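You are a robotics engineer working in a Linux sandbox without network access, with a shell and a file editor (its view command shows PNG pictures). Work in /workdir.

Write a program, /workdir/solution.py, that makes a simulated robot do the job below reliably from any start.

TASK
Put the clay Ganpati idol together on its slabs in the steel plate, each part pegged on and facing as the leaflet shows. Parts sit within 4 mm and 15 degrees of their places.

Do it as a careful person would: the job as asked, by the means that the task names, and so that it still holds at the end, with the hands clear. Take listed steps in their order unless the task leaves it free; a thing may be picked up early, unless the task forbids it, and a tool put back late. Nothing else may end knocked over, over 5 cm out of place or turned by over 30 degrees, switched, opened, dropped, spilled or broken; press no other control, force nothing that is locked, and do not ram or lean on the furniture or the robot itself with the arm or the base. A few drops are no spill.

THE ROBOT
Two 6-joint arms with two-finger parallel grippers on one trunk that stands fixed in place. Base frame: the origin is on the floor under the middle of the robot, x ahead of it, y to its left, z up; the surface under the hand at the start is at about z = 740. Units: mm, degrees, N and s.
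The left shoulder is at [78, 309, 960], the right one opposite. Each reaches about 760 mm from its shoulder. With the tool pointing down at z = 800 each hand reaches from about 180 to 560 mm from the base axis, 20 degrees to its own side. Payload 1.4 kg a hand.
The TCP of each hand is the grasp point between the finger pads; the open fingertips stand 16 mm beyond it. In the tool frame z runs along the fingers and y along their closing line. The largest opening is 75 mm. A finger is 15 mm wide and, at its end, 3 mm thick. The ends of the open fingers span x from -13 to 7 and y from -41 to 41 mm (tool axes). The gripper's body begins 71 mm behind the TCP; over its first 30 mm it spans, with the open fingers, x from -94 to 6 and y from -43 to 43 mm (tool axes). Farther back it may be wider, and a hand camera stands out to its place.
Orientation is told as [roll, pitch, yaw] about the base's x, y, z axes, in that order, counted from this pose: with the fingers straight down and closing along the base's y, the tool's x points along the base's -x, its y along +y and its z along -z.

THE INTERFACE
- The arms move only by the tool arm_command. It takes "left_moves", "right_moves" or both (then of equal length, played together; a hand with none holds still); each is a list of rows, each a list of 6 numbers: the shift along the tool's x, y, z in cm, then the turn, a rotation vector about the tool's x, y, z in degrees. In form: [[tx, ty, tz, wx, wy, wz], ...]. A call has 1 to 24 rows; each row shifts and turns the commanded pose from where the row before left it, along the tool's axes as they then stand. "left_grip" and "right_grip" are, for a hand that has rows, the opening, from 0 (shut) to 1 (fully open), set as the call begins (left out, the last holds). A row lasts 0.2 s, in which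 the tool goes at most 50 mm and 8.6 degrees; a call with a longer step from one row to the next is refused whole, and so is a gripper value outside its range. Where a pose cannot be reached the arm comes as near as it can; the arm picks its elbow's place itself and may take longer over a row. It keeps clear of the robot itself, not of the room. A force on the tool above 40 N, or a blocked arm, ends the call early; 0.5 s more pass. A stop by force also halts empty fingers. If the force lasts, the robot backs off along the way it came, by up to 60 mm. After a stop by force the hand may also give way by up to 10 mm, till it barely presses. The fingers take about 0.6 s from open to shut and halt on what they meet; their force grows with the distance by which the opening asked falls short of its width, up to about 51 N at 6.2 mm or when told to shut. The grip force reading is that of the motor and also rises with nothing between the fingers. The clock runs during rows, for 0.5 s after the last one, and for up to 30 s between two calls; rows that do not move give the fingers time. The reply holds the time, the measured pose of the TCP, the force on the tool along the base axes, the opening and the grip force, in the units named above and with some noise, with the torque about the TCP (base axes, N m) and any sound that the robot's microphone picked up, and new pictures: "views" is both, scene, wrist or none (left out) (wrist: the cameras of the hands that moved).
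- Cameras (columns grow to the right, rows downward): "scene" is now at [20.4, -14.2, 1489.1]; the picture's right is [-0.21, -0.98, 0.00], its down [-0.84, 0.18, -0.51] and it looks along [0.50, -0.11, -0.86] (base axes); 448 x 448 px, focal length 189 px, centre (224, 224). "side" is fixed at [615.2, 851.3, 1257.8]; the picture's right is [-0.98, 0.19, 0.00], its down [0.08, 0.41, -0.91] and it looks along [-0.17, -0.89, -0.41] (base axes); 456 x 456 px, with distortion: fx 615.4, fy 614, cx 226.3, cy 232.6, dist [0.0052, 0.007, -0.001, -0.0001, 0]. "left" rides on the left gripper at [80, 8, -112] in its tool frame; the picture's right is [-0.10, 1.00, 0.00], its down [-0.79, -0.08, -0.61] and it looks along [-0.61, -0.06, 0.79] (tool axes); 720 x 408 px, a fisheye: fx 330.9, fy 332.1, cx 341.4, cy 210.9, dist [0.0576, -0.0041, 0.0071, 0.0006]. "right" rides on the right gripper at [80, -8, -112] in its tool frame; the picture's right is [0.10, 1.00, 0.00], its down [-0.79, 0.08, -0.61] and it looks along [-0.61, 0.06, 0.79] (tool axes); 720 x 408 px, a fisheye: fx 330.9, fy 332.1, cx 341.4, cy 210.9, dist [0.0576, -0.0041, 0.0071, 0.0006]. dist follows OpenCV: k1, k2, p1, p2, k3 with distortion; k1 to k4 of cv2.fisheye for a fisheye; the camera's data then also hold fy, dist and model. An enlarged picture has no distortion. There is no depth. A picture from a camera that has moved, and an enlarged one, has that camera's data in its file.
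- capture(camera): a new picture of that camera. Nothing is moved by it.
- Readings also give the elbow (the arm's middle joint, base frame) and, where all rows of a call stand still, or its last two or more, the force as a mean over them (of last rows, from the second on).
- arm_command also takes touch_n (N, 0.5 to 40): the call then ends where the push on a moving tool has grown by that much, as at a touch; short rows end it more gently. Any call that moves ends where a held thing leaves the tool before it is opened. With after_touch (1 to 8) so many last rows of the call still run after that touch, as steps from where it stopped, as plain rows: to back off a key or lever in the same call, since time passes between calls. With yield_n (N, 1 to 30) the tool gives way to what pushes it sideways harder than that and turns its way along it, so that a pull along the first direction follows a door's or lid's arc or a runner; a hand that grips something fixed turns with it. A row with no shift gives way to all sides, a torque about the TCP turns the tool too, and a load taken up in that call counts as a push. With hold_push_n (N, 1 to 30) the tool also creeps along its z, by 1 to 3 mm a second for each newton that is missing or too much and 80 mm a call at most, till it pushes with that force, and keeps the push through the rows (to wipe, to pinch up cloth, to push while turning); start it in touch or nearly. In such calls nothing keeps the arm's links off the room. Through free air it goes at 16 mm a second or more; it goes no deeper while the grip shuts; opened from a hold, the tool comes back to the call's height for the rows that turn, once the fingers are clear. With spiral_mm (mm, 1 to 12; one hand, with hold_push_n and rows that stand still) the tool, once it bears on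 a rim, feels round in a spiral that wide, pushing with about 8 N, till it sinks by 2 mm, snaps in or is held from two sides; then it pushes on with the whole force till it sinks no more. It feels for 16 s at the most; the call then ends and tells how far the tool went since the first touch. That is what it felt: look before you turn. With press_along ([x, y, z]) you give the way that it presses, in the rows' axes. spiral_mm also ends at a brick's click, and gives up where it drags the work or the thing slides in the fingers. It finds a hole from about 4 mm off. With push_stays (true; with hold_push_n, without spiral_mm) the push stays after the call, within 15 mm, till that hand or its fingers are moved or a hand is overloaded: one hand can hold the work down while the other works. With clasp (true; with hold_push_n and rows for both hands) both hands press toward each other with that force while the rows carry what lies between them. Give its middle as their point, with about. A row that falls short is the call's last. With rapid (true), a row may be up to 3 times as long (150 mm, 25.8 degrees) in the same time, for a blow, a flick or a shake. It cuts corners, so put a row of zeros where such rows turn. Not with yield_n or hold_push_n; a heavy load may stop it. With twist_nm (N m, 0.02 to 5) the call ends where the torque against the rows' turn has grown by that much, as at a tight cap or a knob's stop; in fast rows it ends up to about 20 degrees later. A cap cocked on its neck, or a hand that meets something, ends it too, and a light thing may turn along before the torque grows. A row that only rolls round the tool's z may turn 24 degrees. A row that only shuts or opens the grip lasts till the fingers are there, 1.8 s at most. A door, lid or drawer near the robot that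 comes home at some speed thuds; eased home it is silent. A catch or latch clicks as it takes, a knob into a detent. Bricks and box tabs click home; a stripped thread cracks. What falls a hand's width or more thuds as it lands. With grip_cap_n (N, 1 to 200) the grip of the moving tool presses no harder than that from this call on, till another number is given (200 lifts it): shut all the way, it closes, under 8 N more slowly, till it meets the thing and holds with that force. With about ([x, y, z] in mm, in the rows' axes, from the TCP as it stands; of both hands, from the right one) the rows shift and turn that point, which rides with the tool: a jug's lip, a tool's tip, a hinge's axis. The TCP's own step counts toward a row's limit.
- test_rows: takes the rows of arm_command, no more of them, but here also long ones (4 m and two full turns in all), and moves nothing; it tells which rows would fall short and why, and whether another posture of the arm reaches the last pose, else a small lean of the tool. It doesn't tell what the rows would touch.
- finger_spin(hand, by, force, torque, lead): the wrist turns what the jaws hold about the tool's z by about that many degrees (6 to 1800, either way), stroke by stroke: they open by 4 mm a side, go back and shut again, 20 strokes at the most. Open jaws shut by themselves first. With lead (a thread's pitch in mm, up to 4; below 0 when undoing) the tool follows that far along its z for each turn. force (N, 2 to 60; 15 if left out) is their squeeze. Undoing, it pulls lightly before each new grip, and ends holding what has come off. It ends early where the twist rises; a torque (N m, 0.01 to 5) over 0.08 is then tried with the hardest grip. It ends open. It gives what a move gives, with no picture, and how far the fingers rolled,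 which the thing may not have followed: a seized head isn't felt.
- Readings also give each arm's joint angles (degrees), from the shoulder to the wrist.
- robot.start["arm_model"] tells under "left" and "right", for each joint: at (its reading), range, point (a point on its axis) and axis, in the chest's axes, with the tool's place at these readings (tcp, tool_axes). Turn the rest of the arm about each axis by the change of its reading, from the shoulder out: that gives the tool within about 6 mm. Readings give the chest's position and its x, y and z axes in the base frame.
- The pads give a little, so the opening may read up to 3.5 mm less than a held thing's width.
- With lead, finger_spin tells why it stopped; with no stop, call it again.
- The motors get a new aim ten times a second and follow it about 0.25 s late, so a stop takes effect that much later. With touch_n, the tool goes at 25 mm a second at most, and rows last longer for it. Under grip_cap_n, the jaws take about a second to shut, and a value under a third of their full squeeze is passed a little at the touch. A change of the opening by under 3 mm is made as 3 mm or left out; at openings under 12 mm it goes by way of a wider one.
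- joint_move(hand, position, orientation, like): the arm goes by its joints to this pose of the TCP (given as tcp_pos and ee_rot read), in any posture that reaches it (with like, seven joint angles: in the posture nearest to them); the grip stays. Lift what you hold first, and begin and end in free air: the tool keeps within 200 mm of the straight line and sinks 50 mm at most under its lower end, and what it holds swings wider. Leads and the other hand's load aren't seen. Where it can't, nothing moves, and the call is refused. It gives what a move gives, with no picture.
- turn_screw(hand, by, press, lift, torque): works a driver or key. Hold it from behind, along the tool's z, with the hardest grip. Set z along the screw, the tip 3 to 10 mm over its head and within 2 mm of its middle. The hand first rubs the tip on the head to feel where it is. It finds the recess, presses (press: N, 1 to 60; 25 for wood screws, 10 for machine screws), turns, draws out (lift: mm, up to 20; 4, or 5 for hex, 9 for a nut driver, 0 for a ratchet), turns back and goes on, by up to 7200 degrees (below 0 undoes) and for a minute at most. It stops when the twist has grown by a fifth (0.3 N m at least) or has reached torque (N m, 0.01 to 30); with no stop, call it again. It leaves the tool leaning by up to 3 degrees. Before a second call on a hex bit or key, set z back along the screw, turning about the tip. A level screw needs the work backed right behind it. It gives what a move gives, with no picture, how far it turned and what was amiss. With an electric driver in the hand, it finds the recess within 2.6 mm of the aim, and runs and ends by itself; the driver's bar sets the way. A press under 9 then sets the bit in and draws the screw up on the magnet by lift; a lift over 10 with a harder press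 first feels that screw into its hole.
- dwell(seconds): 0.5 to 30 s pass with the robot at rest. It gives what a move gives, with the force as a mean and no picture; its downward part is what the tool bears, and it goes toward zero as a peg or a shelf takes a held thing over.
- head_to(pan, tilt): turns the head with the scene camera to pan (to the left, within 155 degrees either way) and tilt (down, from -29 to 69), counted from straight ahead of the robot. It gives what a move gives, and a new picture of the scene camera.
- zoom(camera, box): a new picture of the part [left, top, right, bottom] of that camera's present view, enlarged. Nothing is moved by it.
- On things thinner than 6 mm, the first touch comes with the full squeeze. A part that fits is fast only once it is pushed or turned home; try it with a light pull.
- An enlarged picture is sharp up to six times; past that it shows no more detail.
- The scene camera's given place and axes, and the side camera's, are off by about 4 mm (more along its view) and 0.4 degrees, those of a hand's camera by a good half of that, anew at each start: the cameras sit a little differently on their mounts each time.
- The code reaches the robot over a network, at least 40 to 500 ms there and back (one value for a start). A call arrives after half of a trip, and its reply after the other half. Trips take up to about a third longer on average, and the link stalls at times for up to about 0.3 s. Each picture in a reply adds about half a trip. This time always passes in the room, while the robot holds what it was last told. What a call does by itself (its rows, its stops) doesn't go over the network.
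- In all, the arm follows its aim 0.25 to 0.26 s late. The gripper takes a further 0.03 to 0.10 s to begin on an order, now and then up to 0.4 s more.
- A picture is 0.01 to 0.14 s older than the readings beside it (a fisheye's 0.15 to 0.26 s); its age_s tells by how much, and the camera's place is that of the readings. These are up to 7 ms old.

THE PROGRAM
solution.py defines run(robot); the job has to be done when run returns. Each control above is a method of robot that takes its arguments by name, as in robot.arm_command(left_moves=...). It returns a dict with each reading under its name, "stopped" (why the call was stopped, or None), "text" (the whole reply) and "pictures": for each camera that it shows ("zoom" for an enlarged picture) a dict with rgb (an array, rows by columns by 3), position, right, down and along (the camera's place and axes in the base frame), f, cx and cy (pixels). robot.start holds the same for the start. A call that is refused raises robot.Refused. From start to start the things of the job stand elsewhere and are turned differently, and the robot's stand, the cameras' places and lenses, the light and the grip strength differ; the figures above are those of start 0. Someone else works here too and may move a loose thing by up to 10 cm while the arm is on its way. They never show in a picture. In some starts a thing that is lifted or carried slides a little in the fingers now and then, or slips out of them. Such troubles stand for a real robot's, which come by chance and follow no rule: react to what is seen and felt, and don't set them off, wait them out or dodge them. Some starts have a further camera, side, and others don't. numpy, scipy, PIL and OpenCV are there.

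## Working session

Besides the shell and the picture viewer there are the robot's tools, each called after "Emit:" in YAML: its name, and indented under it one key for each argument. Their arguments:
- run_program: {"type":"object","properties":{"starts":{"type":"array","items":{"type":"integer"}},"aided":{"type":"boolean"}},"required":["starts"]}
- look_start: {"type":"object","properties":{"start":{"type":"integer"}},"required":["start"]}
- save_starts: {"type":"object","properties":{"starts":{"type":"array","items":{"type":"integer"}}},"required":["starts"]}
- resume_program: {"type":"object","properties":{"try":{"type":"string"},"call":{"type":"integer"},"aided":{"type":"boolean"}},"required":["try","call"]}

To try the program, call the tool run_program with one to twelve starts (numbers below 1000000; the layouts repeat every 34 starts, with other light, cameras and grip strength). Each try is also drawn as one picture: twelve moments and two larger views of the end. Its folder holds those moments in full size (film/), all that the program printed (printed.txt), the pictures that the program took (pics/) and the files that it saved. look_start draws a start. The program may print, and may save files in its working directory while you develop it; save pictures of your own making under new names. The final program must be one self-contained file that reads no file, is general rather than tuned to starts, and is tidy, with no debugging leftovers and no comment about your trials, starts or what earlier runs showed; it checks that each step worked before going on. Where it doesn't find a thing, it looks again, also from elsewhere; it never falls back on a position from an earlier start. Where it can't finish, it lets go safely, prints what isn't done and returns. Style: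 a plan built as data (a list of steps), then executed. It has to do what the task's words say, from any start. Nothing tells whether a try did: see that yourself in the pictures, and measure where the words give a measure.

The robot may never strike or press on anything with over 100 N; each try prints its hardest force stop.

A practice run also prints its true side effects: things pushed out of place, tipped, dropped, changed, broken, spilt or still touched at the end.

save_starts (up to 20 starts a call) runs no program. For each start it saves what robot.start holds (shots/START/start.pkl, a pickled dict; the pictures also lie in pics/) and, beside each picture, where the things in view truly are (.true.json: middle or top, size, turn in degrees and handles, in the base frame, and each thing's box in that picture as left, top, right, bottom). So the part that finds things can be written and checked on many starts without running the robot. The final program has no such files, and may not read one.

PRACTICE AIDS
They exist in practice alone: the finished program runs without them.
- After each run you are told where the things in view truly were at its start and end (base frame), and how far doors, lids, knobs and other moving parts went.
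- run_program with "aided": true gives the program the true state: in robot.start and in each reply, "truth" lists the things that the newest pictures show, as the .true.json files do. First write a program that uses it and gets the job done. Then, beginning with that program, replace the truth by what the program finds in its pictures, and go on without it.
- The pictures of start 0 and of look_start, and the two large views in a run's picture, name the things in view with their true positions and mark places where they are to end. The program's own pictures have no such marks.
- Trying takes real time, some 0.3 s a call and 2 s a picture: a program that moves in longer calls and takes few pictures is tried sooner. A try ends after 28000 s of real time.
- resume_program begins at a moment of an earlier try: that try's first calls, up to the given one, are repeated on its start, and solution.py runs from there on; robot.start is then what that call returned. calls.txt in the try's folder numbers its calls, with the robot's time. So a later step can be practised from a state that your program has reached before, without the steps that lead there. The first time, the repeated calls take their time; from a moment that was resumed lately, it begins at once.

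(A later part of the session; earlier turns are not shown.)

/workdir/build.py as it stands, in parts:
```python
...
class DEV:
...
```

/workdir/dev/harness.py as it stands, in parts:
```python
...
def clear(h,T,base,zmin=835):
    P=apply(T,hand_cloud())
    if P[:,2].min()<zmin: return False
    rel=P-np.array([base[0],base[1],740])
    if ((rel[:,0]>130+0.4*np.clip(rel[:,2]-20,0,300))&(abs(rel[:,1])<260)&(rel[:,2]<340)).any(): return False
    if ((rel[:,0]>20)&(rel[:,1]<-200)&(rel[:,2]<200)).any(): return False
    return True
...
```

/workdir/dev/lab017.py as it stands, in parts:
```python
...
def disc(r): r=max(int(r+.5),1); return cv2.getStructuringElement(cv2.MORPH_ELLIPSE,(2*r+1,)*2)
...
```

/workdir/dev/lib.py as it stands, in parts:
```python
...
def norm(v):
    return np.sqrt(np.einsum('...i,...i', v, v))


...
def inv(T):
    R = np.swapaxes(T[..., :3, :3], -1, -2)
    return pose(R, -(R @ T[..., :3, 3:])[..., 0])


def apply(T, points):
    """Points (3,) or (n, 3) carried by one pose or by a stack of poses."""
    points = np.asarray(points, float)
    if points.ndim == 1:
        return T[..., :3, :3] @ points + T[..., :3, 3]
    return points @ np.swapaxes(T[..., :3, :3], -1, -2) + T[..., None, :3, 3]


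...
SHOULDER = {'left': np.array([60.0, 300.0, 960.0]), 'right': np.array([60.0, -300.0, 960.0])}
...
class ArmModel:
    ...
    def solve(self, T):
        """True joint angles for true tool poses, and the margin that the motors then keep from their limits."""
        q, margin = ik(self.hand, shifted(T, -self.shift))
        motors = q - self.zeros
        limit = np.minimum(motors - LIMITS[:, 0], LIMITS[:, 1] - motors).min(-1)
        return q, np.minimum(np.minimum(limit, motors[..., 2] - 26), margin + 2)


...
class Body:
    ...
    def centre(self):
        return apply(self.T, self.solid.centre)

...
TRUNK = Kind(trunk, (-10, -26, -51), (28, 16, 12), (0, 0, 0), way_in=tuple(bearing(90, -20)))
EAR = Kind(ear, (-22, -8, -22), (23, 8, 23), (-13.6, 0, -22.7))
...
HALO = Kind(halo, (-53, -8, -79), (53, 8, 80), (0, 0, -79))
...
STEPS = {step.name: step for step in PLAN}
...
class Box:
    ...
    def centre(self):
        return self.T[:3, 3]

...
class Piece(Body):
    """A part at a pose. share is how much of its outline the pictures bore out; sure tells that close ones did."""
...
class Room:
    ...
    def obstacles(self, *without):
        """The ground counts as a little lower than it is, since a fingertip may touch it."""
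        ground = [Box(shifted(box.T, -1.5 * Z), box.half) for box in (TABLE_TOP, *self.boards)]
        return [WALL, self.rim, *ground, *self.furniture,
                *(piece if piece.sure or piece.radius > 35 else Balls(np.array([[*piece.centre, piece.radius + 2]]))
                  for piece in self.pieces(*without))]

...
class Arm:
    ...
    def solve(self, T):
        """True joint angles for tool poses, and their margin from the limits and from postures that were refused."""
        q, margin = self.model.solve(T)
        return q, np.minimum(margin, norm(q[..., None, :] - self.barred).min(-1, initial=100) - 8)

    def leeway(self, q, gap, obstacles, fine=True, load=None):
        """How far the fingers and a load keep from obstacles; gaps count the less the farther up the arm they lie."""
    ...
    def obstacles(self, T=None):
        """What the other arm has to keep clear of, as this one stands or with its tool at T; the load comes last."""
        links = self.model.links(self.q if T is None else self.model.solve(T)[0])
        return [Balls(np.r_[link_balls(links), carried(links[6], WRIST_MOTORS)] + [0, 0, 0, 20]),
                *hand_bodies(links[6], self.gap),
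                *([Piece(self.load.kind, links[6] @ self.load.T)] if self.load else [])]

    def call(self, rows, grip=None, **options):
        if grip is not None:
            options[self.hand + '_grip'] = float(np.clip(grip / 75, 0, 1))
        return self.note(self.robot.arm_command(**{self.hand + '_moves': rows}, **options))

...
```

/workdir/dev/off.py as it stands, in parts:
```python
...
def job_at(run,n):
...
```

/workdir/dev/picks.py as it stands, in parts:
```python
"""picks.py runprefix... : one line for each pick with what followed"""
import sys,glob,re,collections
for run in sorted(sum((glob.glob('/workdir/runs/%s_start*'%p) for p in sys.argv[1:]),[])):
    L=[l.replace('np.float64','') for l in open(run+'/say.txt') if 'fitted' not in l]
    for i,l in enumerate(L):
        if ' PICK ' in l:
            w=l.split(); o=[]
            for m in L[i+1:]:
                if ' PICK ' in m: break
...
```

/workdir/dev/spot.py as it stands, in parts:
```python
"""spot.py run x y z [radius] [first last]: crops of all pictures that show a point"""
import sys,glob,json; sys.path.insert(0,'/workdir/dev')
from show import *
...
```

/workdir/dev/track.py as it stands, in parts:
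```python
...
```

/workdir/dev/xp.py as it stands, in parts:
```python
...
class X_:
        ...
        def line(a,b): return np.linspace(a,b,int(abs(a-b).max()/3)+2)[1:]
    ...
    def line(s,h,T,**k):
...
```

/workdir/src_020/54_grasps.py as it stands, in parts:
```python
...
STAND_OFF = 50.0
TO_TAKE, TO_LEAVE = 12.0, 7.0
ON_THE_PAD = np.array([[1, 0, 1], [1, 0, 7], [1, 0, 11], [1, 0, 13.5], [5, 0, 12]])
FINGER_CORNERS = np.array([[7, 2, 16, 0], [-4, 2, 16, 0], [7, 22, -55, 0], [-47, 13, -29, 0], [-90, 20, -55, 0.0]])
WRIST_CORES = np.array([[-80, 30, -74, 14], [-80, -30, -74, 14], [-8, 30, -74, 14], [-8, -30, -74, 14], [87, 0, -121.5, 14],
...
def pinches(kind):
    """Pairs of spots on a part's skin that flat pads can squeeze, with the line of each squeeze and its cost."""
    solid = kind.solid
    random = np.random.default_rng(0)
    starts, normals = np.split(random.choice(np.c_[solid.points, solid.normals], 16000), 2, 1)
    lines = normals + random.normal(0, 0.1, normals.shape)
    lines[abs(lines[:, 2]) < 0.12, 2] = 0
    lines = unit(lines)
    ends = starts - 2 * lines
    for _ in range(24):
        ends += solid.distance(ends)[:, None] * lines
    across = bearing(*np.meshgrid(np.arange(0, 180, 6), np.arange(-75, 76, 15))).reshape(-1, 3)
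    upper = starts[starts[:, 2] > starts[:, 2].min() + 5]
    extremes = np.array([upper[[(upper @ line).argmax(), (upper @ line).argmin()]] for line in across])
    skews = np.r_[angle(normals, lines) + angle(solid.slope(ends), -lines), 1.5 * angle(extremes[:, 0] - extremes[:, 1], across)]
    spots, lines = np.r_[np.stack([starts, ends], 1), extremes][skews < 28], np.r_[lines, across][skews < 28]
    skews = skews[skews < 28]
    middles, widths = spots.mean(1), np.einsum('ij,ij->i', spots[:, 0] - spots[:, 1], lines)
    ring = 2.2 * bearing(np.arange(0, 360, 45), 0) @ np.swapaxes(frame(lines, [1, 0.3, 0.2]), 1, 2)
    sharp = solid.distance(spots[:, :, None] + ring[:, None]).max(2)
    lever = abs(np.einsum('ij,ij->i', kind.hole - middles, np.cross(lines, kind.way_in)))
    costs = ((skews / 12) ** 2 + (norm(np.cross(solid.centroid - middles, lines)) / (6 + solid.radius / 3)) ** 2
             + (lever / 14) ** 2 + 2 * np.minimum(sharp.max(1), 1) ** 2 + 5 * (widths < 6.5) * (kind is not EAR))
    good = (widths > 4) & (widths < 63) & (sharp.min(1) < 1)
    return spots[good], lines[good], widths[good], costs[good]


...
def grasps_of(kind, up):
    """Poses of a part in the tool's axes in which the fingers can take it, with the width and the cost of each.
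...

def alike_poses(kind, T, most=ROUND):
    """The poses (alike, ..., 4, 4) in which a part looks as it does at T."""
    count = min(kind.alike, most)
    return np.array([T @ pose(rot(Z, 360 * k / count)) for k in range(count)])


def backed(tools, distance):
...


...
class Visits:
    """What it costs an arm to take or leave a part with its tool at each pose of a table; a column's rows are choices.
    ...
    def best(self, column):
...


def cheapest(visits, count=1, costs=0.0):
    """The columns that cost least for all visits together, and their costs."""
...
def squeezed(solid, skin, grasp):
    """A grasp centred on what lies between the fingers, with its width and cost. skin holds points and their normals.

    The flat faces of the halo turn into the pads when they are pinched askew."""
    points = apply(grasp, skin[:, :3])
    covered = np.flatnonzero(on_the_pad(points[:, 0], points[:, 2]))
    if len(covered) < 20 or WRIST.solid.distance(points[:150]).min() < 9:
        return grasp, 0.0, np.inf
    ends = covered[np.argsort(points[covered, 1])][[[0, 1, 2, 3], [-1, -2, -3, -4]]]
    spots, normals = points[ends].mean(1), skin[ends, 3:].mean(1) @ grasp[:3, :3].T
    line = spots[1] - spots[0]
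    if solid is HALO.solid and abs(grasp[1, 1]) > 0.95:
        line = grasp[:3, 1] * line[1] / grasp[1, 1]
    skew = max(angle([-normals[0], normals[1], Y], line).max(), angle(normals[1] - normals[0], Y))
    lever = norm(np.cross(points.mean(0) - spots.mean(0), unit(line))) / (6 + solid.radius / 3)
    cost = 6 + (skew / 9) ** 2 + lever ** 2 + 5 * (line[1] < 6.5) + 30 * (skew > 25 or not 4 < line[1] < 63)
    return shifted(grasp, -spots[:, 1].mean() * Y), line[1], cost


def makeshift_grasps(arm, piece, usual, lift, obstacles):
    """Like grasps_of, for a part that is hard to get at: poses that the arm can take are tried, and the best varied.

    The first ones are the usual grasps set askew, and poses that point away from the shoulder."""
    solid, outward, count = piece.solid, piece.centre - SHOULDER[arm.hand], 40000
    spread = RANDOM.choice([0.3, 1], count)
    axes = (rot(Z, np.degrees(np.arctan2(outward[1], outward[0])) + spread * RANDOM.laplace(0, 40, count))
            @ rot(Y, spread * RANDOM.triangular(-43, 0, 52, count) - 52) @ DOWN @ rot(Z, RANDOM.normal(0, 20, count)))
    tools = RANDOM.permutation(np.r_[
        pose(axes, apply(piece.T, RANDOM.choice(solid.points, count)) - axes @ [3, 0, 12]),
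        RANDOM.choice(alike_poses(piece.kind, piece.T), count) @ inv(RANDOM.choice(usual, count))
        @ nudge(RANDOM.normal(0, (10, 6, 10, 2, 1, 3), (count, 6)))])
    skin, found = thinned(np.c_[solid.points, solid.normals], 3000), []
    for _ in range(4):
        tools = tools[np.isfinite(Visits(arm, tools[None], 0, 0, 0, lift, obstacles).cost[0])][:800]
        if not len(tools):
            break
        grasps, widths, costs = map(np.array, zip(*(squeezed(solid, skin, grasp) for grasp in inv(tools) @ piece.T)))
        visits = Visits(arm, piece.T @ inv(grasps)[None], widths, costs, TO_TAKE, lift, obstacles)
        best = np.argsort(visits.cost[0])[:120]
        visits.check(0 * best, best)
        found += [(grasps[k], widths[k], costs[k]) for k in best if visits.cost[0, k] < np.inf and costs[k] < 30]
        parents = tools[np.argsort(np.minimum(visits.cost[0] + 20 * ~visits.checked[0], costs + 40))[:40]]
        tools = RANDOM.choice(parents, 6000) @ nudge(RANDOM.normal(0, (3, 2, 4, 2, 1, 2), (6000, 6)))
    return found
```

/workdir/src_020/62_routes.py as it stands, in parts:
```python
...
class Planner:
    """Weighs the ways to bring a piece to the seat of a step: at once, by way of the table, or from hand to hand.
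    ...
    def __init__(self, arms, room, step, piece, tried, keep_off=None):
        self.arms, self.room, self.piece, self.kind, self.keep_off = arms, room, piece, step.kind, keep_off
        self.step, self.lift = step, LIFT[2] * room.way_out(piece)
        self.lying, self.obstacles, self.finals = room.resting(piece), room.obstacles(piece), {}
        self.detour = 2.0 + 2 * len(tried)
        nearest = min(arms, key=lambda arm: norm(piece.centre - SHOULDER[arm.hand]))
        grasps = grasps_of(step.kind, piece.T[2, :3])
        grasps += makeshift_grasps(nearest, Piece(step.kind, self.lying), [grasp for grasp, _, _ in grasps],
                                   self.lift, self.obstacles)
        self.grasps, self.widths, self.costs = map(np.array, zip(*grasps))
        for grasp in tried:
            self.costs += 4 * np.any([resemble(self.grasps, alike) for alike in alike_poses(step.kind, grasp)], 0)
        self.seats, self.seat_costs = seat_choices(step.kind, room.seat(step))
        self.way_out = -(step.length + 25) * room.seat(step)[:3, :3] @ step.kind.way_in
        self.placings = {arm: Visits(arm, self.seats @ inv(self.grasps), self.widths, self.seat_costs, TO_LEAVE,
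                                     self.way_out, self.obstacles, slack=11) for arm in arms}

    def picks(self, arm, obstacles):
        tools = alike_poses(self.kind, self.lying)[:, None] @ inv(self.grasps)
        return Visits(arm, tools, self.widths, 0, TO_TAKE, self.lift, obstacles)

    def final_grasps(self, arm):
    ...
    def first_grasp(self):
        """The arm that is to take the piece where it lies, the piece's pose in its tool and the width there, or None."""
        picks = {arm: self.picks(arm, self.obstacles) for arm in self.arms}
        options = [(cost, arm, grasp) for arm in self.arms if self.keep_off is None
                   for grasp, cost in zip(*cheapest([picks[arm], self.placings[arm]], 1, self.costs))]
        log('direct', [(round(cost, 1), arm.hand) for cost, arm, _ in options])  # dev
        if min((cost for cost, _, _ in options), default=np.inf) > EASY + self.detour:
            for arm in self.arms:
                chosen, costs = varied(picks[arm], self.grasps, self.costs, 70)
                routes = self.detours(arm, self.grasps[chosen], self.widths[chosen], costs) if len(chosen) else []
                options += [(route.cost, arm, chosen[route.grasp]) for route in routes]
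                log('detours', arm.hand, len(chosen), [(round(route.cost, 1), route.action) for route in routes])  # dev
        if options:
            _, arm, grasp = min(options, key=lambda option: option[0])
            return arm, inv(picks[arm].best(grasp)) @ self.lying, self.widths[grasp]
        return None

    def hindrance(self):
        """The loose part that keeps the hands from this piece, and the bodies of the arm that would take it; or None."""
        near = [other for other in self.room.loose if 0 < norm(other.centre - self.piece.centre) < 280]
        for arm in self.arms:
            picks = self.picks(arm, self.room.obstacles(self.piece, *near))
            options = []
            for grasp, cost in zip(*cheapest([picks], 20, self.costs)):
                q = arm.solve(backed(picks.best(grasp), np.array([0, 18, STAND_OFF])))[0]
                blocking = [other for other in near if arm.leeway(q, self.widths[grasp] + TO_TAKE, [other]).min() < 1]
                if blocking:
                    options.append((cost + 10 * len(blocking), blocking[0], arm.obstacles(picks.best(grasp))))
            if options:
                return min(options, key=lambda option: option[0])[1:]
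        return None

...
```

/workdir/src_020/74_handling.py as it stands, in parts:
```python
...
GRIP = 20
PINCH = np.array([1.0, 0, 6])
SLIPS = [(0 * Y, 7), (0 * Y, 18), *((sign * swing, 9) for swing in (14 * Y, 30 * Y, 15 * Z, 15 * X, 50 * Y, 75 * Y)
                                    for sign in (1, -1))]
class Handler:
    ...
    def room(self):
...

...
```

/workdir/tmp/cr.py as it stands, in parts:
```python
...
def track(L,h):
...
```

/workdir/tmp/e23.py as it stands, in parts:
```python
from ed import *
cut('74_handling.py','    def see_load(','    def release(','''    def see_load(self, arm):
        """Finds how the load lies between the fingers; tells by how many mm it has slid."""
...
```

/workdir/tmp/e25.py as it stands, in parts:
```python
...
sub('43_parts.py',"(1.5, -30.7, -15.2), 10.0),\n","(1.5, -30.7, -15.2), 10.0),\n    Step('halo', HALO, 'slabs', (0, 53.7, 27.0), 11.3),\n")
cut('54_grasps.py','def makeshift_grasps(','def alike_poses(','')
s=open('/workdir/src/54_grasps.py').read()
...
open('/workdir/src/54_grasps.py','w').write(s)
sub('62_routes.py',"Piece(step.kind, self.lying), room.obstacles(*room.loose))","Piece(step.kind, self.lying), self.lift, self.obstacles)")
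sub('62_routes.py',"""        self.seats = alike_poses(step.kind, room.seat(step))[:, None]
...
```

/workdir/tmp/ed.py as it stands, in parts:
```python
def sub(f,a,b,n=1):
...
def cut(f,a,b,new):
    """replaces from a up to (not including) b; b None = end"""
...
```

View /workdir/tmp/a.png

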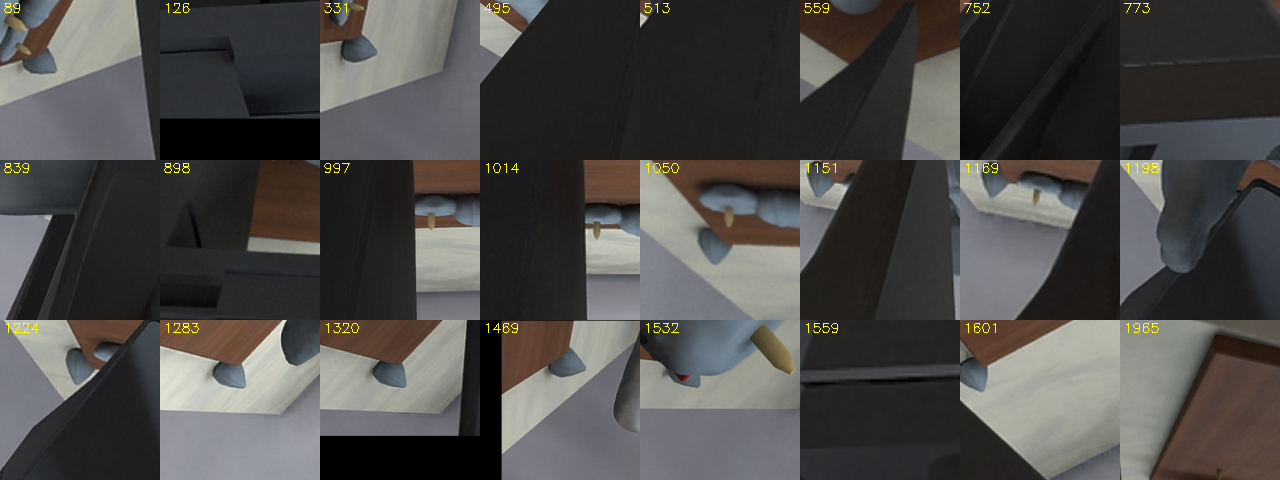

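```bash
cd /workdir
cat > tmp/e1.py <<'EOF'
from ed import *
f='54_grasps.py'
sub(f," + 2 * np.minimum(sharp.max(1), 1) ** 2 + 5 * (widths < 6.5) * (kind is not EAR))"," + 2 * np.minimum(sharp.max(1), 1) ** 2)")
sub(f,"lever ** 2 + 5 * (line[1] < 6.5) + 30","lever ** 2 + 30")
sub(f,'''def alike_poses(''','''def slipperiness(piece, grasps, widths):
    """What it costs that a part is apt to turn or slip in grasps. The heavy halo needs the pads well inside its disc."""
    if piece.kind is not HALO:
        return (widths < 6.5) * (0 if piece.kind is EAR else 5 if piece.kind is TRUNK else 25)
    x, _, z = (apply(inv(grasps), PINCH) - HALO_DISC).T
    sound = (abs(grasps[:, 1, 1]) > 0.95) & (np.hypot(x, z) < 42)
    return np.where(sound, (x / 15) ** 2, 25 if piece.T[2, 2] < 0.75 else 200)


def alike_poses(''')
sub(f,'''        visits = Visits(arm, piece.T @ inv(grasps)[None], widths, costs, TO_TAKE, lift, obstacles)
''','''        totals = costs + slipperiness(piece, grasps, widths)
        visits = Visits(arm, piece.T @ inv(grasps)[None], widths, totals, TO_TAKE, lift, obstacles)
''')
sub(f,"~visits.checked[0], costs + 40)","~visits.checked[0], totals + 40)")
sub(f,"TO_TAKE, TO_LEAVE = 12.0, 7.0\n","TO_TAKE, TO_LEAVE = 12.0, 7.0\nPINCH, HALO_DISC = np.array([1.0, 0, 6]), np.array([0, 0.4, 27.6])\n")
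sub('74_handling.py',"PINCH = np.array([1.0, 0, 6])\n","")
f='62_routes.py'
cut(f,"        nearest = min(arms, key","        for grasp in tried:",'''        self.grasps, self.widths, self.costs = self.ways_to_hold(self.obstacles)
''')
sub(f,'''    def picks(self, arm, obstacles):
        tools = alike_poses(self.kind, self.lying)[:, None] @ inv(self.grasps)
        return Visits(arm, tools, self.widths, 0, TO_TAKE, self.lift, obstacles)
''','''    def ways_to_hold(self, obstacles):
        """The piece's poses in the tool's axes, the widths there, and their costs."""
        piece, arm = Piece(self.kind, self.lying), min(self.arms, key=lambda arm: norm(self.piece.centre - SHOULDER[arm.hand]))
        grasps, widths, costs = map(np.array, zip(*grasps_of(self.kind, self.piece.T[2, :3])))
        sound = slipperiness(piece, grasps, widths) < 100
        found = [*zip(grasps[sound], widths[sound], costs[sound]),
                 *makeshift_grasps(arm, piece, grasps[sound], self.lift, obstacles)]
        grasps, widths, costs = map(np.array, zip(*found))
        costs += slipperiness(piece, grasps, widths)
        return grasps[costs < 100], widths[costs < 100], costs[costs < 100]

    def picks(self, arm, grasps, widths, obstacles):
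        tools = alike_poses(self.kind, self.lying)[:, None] @ inv(grasps)
        return Visits(arm, tools, widths, 0, TO_TAKE, self.lift, obstacles)
''')
sub(f,"self.picks(arm, self.obstacles)","self.picks(arm, self.grasps, self.widths, self.obstacles)")
cut(f,"        for arm in self.arms:\n            picks = self.picks(arm, self.room","                if blocking:",'''        obstacles = self.room.obstacles(self.piece, *near)
        grasps, widths, costs = self.ways_to_hold(obstacles)
        for arm in self.arms:
            picks, options = self.picks(arm, grasps, widths, obstacles), []
            for grasp, cost in zip(*cheapest([picks], 20, costs)):
                q = arm.solve(backed(picks.best(grasp), np.array([0, 18, STAND_OFF])))[0]
                blocking = [other for other in near if arm.leeway(q, widths[grasp] + TO_TAKE, [other]).min() < 1]
''')
EOF
cd tmp && python e1.py && cd .. && python build.py && cat > tmp/p1.py <<'EOF'
"""p1.py run:call[:kind] ... first_grasp at a logged state"""
import sys,time; sys.path.insert(0,'/workdir/dev')
from off import *
np.set_printoptions(precision=1,suppress=True,linewidth=200)
L=[]; lib.DEV.say=lambda *a:L.append(' '.join(map(str,a)).replace('np.float64','').replace("'",'').replace('(','').replace(')',''))
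for a in sys.argv[1:]:
    run,n,*k=a.split(':'); job,st=job_at(run,int(n)); room=job.room; A=job.rig.arms
    if k: st=STEPS[k[0]]
    p=max([p for p in room.loose if p.kind is st.kind],key=lambda p:p.share); p.sure=True
    for rep in range(2):
        L.clear(); t=time.process_time(); P=Planner(A,room,st,p,[]); f=P.first_grasp()
        if f: G=inv(f[1]); T=P.lying@G; o='%s pad %s z %s y %s w%.0f'%(f[0].hand,apply(G,PINCH),T[:3,2],T[:3,1],f[2])
        else: h=P.hindrance(); o='NONE, hindrance %s'%(h and h[0].kind.shape.__name__)
        print(a,p.centre.round(),'%.0fs'%(time.process_time()-t),o,'|',' '.join(l for l in L if '[]' not in l),flush=True)
EOF
(python tmp/p1.py 020_start37:1921 020_start42:1907 020_start37:1800 & python tmp/p1.py 020_start35:1710:halo 020_start51:1763 020_start36:1700 020_start35:1710; wait) 2>&1 | cut -c1-230
```

```text
020_start35:1710:halo [ 636. -499.  828.] 8s right pad [1.6 5.3 8.2] z [ 0.2 -1.  -0.2] y [1.  0.2 0. ] w23 | detours right 12 [54.2, rest, 25.4, rest, 26.3, rest]
020_start37:1921 [ 640. -597.  831.] 8s right pad [ 1.5  4.6 32.2] z [ 0.2 -1.  -0.1] y [1.  0.2 0. ] w21 | detours right 8 [52.8, rest, 50.9, rest]
020_start37:1921 [ 640. -597.  831.] 5s right pad [-4.6  3.9 29.7] z [ 0.2 -1.  -0.1] y [1.  0.2 0. ] w21 | detours right 12 [52.6, rest, 58.3, rest]
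020_start35:1710:halo [ 636. -499.  828.] 6s right pad [-0.5  5.2  4.6] z [ 0.2 -0.9 -0.3] y [1.  0.2 0.1] w23 | detours right 11 [54.0, rest, 25.3, rest, 27.9, rest]
020_start42:1907 [ 638. -447.  832.] 6s right pad [ 2.1  5.3 14.2] z [ 0.2 -0.9 -0.2] y [1.  0.2 0. ] w23 | detours right 9 [55.3, rest, 26.1, rest, 33.4, rest]
020_start51:1763 [ 631. -495.  834.] 6s right pad [ 2.2  4.3 10.7] z [ 0.2 -1.  -0.2] y [1.  0.2 0. ] w20 | detours right 13 [52.4, rest, 27.9, rest, 40.1, rest]
020_start42:1907 [ 638. -447.  832.] 6s right pad [ 3.9  5.5 25.4] z [ 0.2 -0.9 -0.3] y [1.  0.2 0.1] w24 | detours right 8 [55.5, rest, 26.2, rest, 33.2, rest]
020_start51:1763 [ 631. -495.  834.] 7s right pad [ 0.1  4.9 22.6] z [ 0.2 -0.9 -0.3] y [1.  0.2 0.1] w23 | detours right 11 [52.7, rest, 28.2, rest, 28.5, rest]
020_start37:1800 [ 732. -551.  762.] 4s NONE, hindrance None | 
020_start36:1700 [ 636. -497.  832.] 6s right pad [-6.4  5.1  8.8] z [ 0.2 -0.7 -0.7] y [-1.  -0.1 -0.2] w23 | detours right 10 [59.3, rest, 33.4, rest, 24.0, rest]
020_start37:1800 [ 732. -551.  762.] 4s NONE, hindrance None | 
020_start36:1700 [ 636. -497.  832.] 7s right pad [-2.6  4.8 14.2] z [ 0.2 -0.8 -0.6] y [-1.  -0.1 -0.1] w22 | detours right 9 [58.7, rest, 33.4, rest, 24.1, rest]
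020_start35:1710 [ 704. -457.  762.] 6s NONE, hindrance halo | 
020_start35:1710 [ 704. -457.  762.] 6s NONE, hindrance halo | 
```

```bash
cd /workdir && ls && wc -l src/*.py
```

```text
build.py
dev
mk.py
pics
runs
shots
solution.py
src
src_017
src_018
src_020
start0
tmp
   118 src/10_geometry.py
   115 src/20_kinematics.py
    91 src/30_camera.py
   174 src/40_solids.py
   128 src/42_shapes.py
    67 src/43_parts.py
    69 src/44_outlines.py
   179 src/46_fit.py
   148 src/48_survey.py
   125 src/49_recognise.py
    86 src/50_pegs.py
   236 src/52_room.py
   214 src/54_grasps.py
   212 src/60_arm.py
   187 src/62_routes.py
   124 src/70_moving.py
   242 src/72_looking.py
   154 src/74_handling.py
   100 src/75_seating.py
   162 src/76_job.py
   418 src/99_weights.py
  3349 total
```

```bash
cd /workdir && cat src/74_handling.py
```

```text
# ======================================================================== taking, leaving and passing parts

GRIP = 20
SLIPS = [(0 * Y, 7), (0 * Y, 18), *((sign * swing, 9) for swing in (14 * Y, 30 * Y, 15 * Z, 15 * X, 50 * Y, 75 * Y)
                                    for sign in (1, -1))]


class Handler:
    """Takes parts and lets them go."""

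    def __init__(self, rig, scout):
        self.rig, self.scout = rig, scout

    @property
    def room(self):
        return self.rig.room

    def sight(self, arm, piece, views, reach):
        """Fits a piece anew to a picture from where the arm stands; the earlier views tell how deep it lies in that."""
        arm.settle()
        views = close_ups(piece, [*views, arm.look(piece.centre, 1.15 * piece.radius + 22)])
        drift = loosely(np.eye(4), piece.centre, 0.5, reach / 2.5)
        chain = (*drift, *loosely(piece.T, piece.centre, 2, 1))
        shots = [Shot(view, () if view is views[-1] else (*drift, *loosely(view.T, piece.centre, 0, 0.7)),
                      {piece: (piece.solid, chain)}, self.room.pieces(piece)) for view in views]
        slide(shots[-1:], drift[1], reach)
        fit(shots)
        share = agreement(shots[-1:], piece)[0]
        log('sighted', round(share, 2), (end_of(chain) - piece.T)[:3, 3], rotvec((end_of(chain) @ inv(piece.T))[:3, :3]))  # dev
        keep('sight', shots)  # dev
        if share < 0.45:
            raise Trouble('it is not where it was seen')
        piece.T = end_of(chain)
        return [shot.view for shot in shots]

    def grasp(self, arm, piece, grasp, width, views):
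        """Shuts the fingers on a piece, so that it lies at grasp in the tool's axes."""
        goal, opening = piece.T @ inv(grasp), width + TO_TAKE
        self.rig.approach(arm, goal, -self.rig.stand_off(arm, goal, piece, opening) * goal[:3, 2], opening)
        start = arm.tool
        try:
            for back, step, reach in ((18, 11, 7), (0, 5, 3)):
                views = self.sight(arm, piece, views, reach)
                goal = piece.T @ inv(grasp)
                if arm.creep(backed(goal, back), goal[:3, 2], step, 1.0 + back / 10, give=5) > 3.5:
                    raise Trouble('the fingers met something on their way')
            arm.wait(3, grip=0, grip_cap_n=GRIP)
            arm.wait(2)
            log('gripped', round(width, 1), arm.gap, arm.reply[arm.hand + '_finger_force'], (arm.tool - goal)[:3, 3])  # dev
            if not max(width - 9, 1.5) < arm.gap < width + 6:
                arm.wait(1, grip=opening)
                raise Trouble('the fingers did not close on it as they should')
        except Trouble:
            self.withdraw(arm, -arm.tool[:3, 2], (arm.tool - start)[:3, 3] @ arm.tool[:3, 2])
            raise
        arm.load = Piece(piece.kind, inv(arm.tool) @ piece.T)
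        arm.load.T[1, 3], arm.load.sure = grasp[1, 3], True

    def withdraw(self, arm, way, distance, careful=14):
        """Moves the tool straight off, gently at first."""
        tool = arm.tool
        for _ in range(2):
            arm.recover_aim()
            try:
                arm.creep(shifted(tool, min(careful, distance) * way), way, 3.5, give=8)
                if distance > careful:
                    arm.steer(shifted(tool, distance * way))
                return
            except OutOfReach:
                self.rig.step_aside(arm.other)

    def pick(self, arm, piece, grasp, width, views):
        way = self.room.way_out(piece)
        if views[-1].hand != arm.hand:
            views = self.sight_from_afar(arm, piece, views)
        self.grasp(arm, piece, grasp, width, views)
        self.room.loose.remove(piece)
        pegged = piece.kind is HALO or self.room.in_plate(piece.centre)
        self.withdraw(arm, way, LIFT[2], 18 if pegged else 8)
        self.see_load(arm)

    def sight_from_afar(self, arm, piece, views):
        """Brings a piece that the other arm's camera has seen into this arm's reckoning."""
        self.scout.take_vantage(arm, piece.centre, [piece], views)
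        return self.sight(arm, piece, views, 12)

    def see_load(self, arm):
        """Finds how the load lies between the fingers; tells by how many mm it has slid."""
        arm.settle()
        if arm.gap < 1.5:
            raise Trouble('it has slipped out of the fingers')
        load, tool, fits = arm.load, arm.tool, []
        view = close_ups(arm.held, [arm.look(arm.held.centre, 1.15 * load.radius + 22)])[0]
        for swing, reach in SLIPS:
            swung = pose(turn(swing), PINCH) @ shifted(load.T, -PINCH)
            chain = (tool, *loosely(swung, PINCH, (4, 9, 4), (reach / 2.3, 1, reach / 2.3)))
            shots = [Shot(view, (), {load: (load.solid, chain)})]
            slide(shots, chain[2], (reach, 0, reach))
            fit(shots, (4, 3, 2, 1.3, 0.9))
            found, length = agreement(shots, load)
            share = found * min(length / 40, 1)
            fits.append((share - 0.14 * bool(fits) - norm(swing) / 600, share, length, inv(tool) @ end_of(chain), shots))
            if fits[-1][0] > 0.76:
                break
        _, share, length, T, shots = max(fits, key=lambda entry: entry[0])
        log('load', len(fits), round(share, 2), (T - load.T)[:3, 3], rotvec((T @ inv(load.T))[:3, :3]), arm.gap)  # dev
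        keep('load', shots)  # dev
        if share < 0.4:
            load.sure = length < 40
            return 0.0 if load.sure else np.inf
        slid = norm(apply(T, load.solid.points) - apply(load.T, load.solid.points)).mean()
        load.T, load.sure = T, True
        return slid

    def release(self, arm):
        """Opens the fingers as wide as suits what stands round them; gives the piece as they leave it."""
        piece, openings = arm.held, np.clip(arm.gap + 1.5 + np.array([TO_LEAVE, 10, 14, 19]), 12.5, OPEN)
        q = arm.solve(backed(arm.tool, np.array([0, 6, 14, 24, 36])))[0]
        obstacles = [piece, *self.room.obstacles(), *arm.other.obstacles()[1:4]]
        gaps = [np.minimum(arm.leeway(q, opening, obstacles), 5).sum() for opening in openings]
        arm.load, piece.share, piece.sure = None, 0.9, True
        arm.wait(2, grip=openings[np.argmax(gaps)])
        return piece

    def back_off(self, arm, piece):
        self.withdraw(arm, -arm.tool[:3, 2], self.rig.stand_off(arm, arm.tool, piece, arm.gap))

    def put_down(self, arm, tool):
        rest = tool @ arm.load.T
        self.rig.approach(arm, tool, LIFT)
        self.see_load(arm)
        tool = rest @ inv(arm.load.T)
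        arm.steer(shifted(tool, 14 * Z))
        depth = 3 if arm.load.sure else 15
        left = arm.creep(shifted(tool, -depth * Z), -Z, 2, guided=depth + 5, give=2.5) - depth
        log('put down', left)  # dev
        if left > 11 and arm.load.sure:
            self.withdraw(arm, Z, LIFT[2] - left)
            raise Trouble('something lies where it was to rest')
        piece = self.release(arm)
        piece.T = set_down(piece.kind, piece.T, self.room.levels)
        self.room.loose.append(piece)
        self.back_off(arm, piece)

    def hand_over(self, giver, tool, grasp, width):
        taker = giver.other
        self.rig.step_aside(taker)
        self.rig.travel(giver, giver.solve(tool)[0])
        self.see_load(giver)
        piece = giver.held
        views = self.sight_from_afar(taker, piece, [giver.look(piece.centre, 1.15 * piece.radius + 22)])
        self.grasp(taker, piece, grasp, width, views)
        self.back_off(giver, self.release(giver))
        self.see_load(taker)
```

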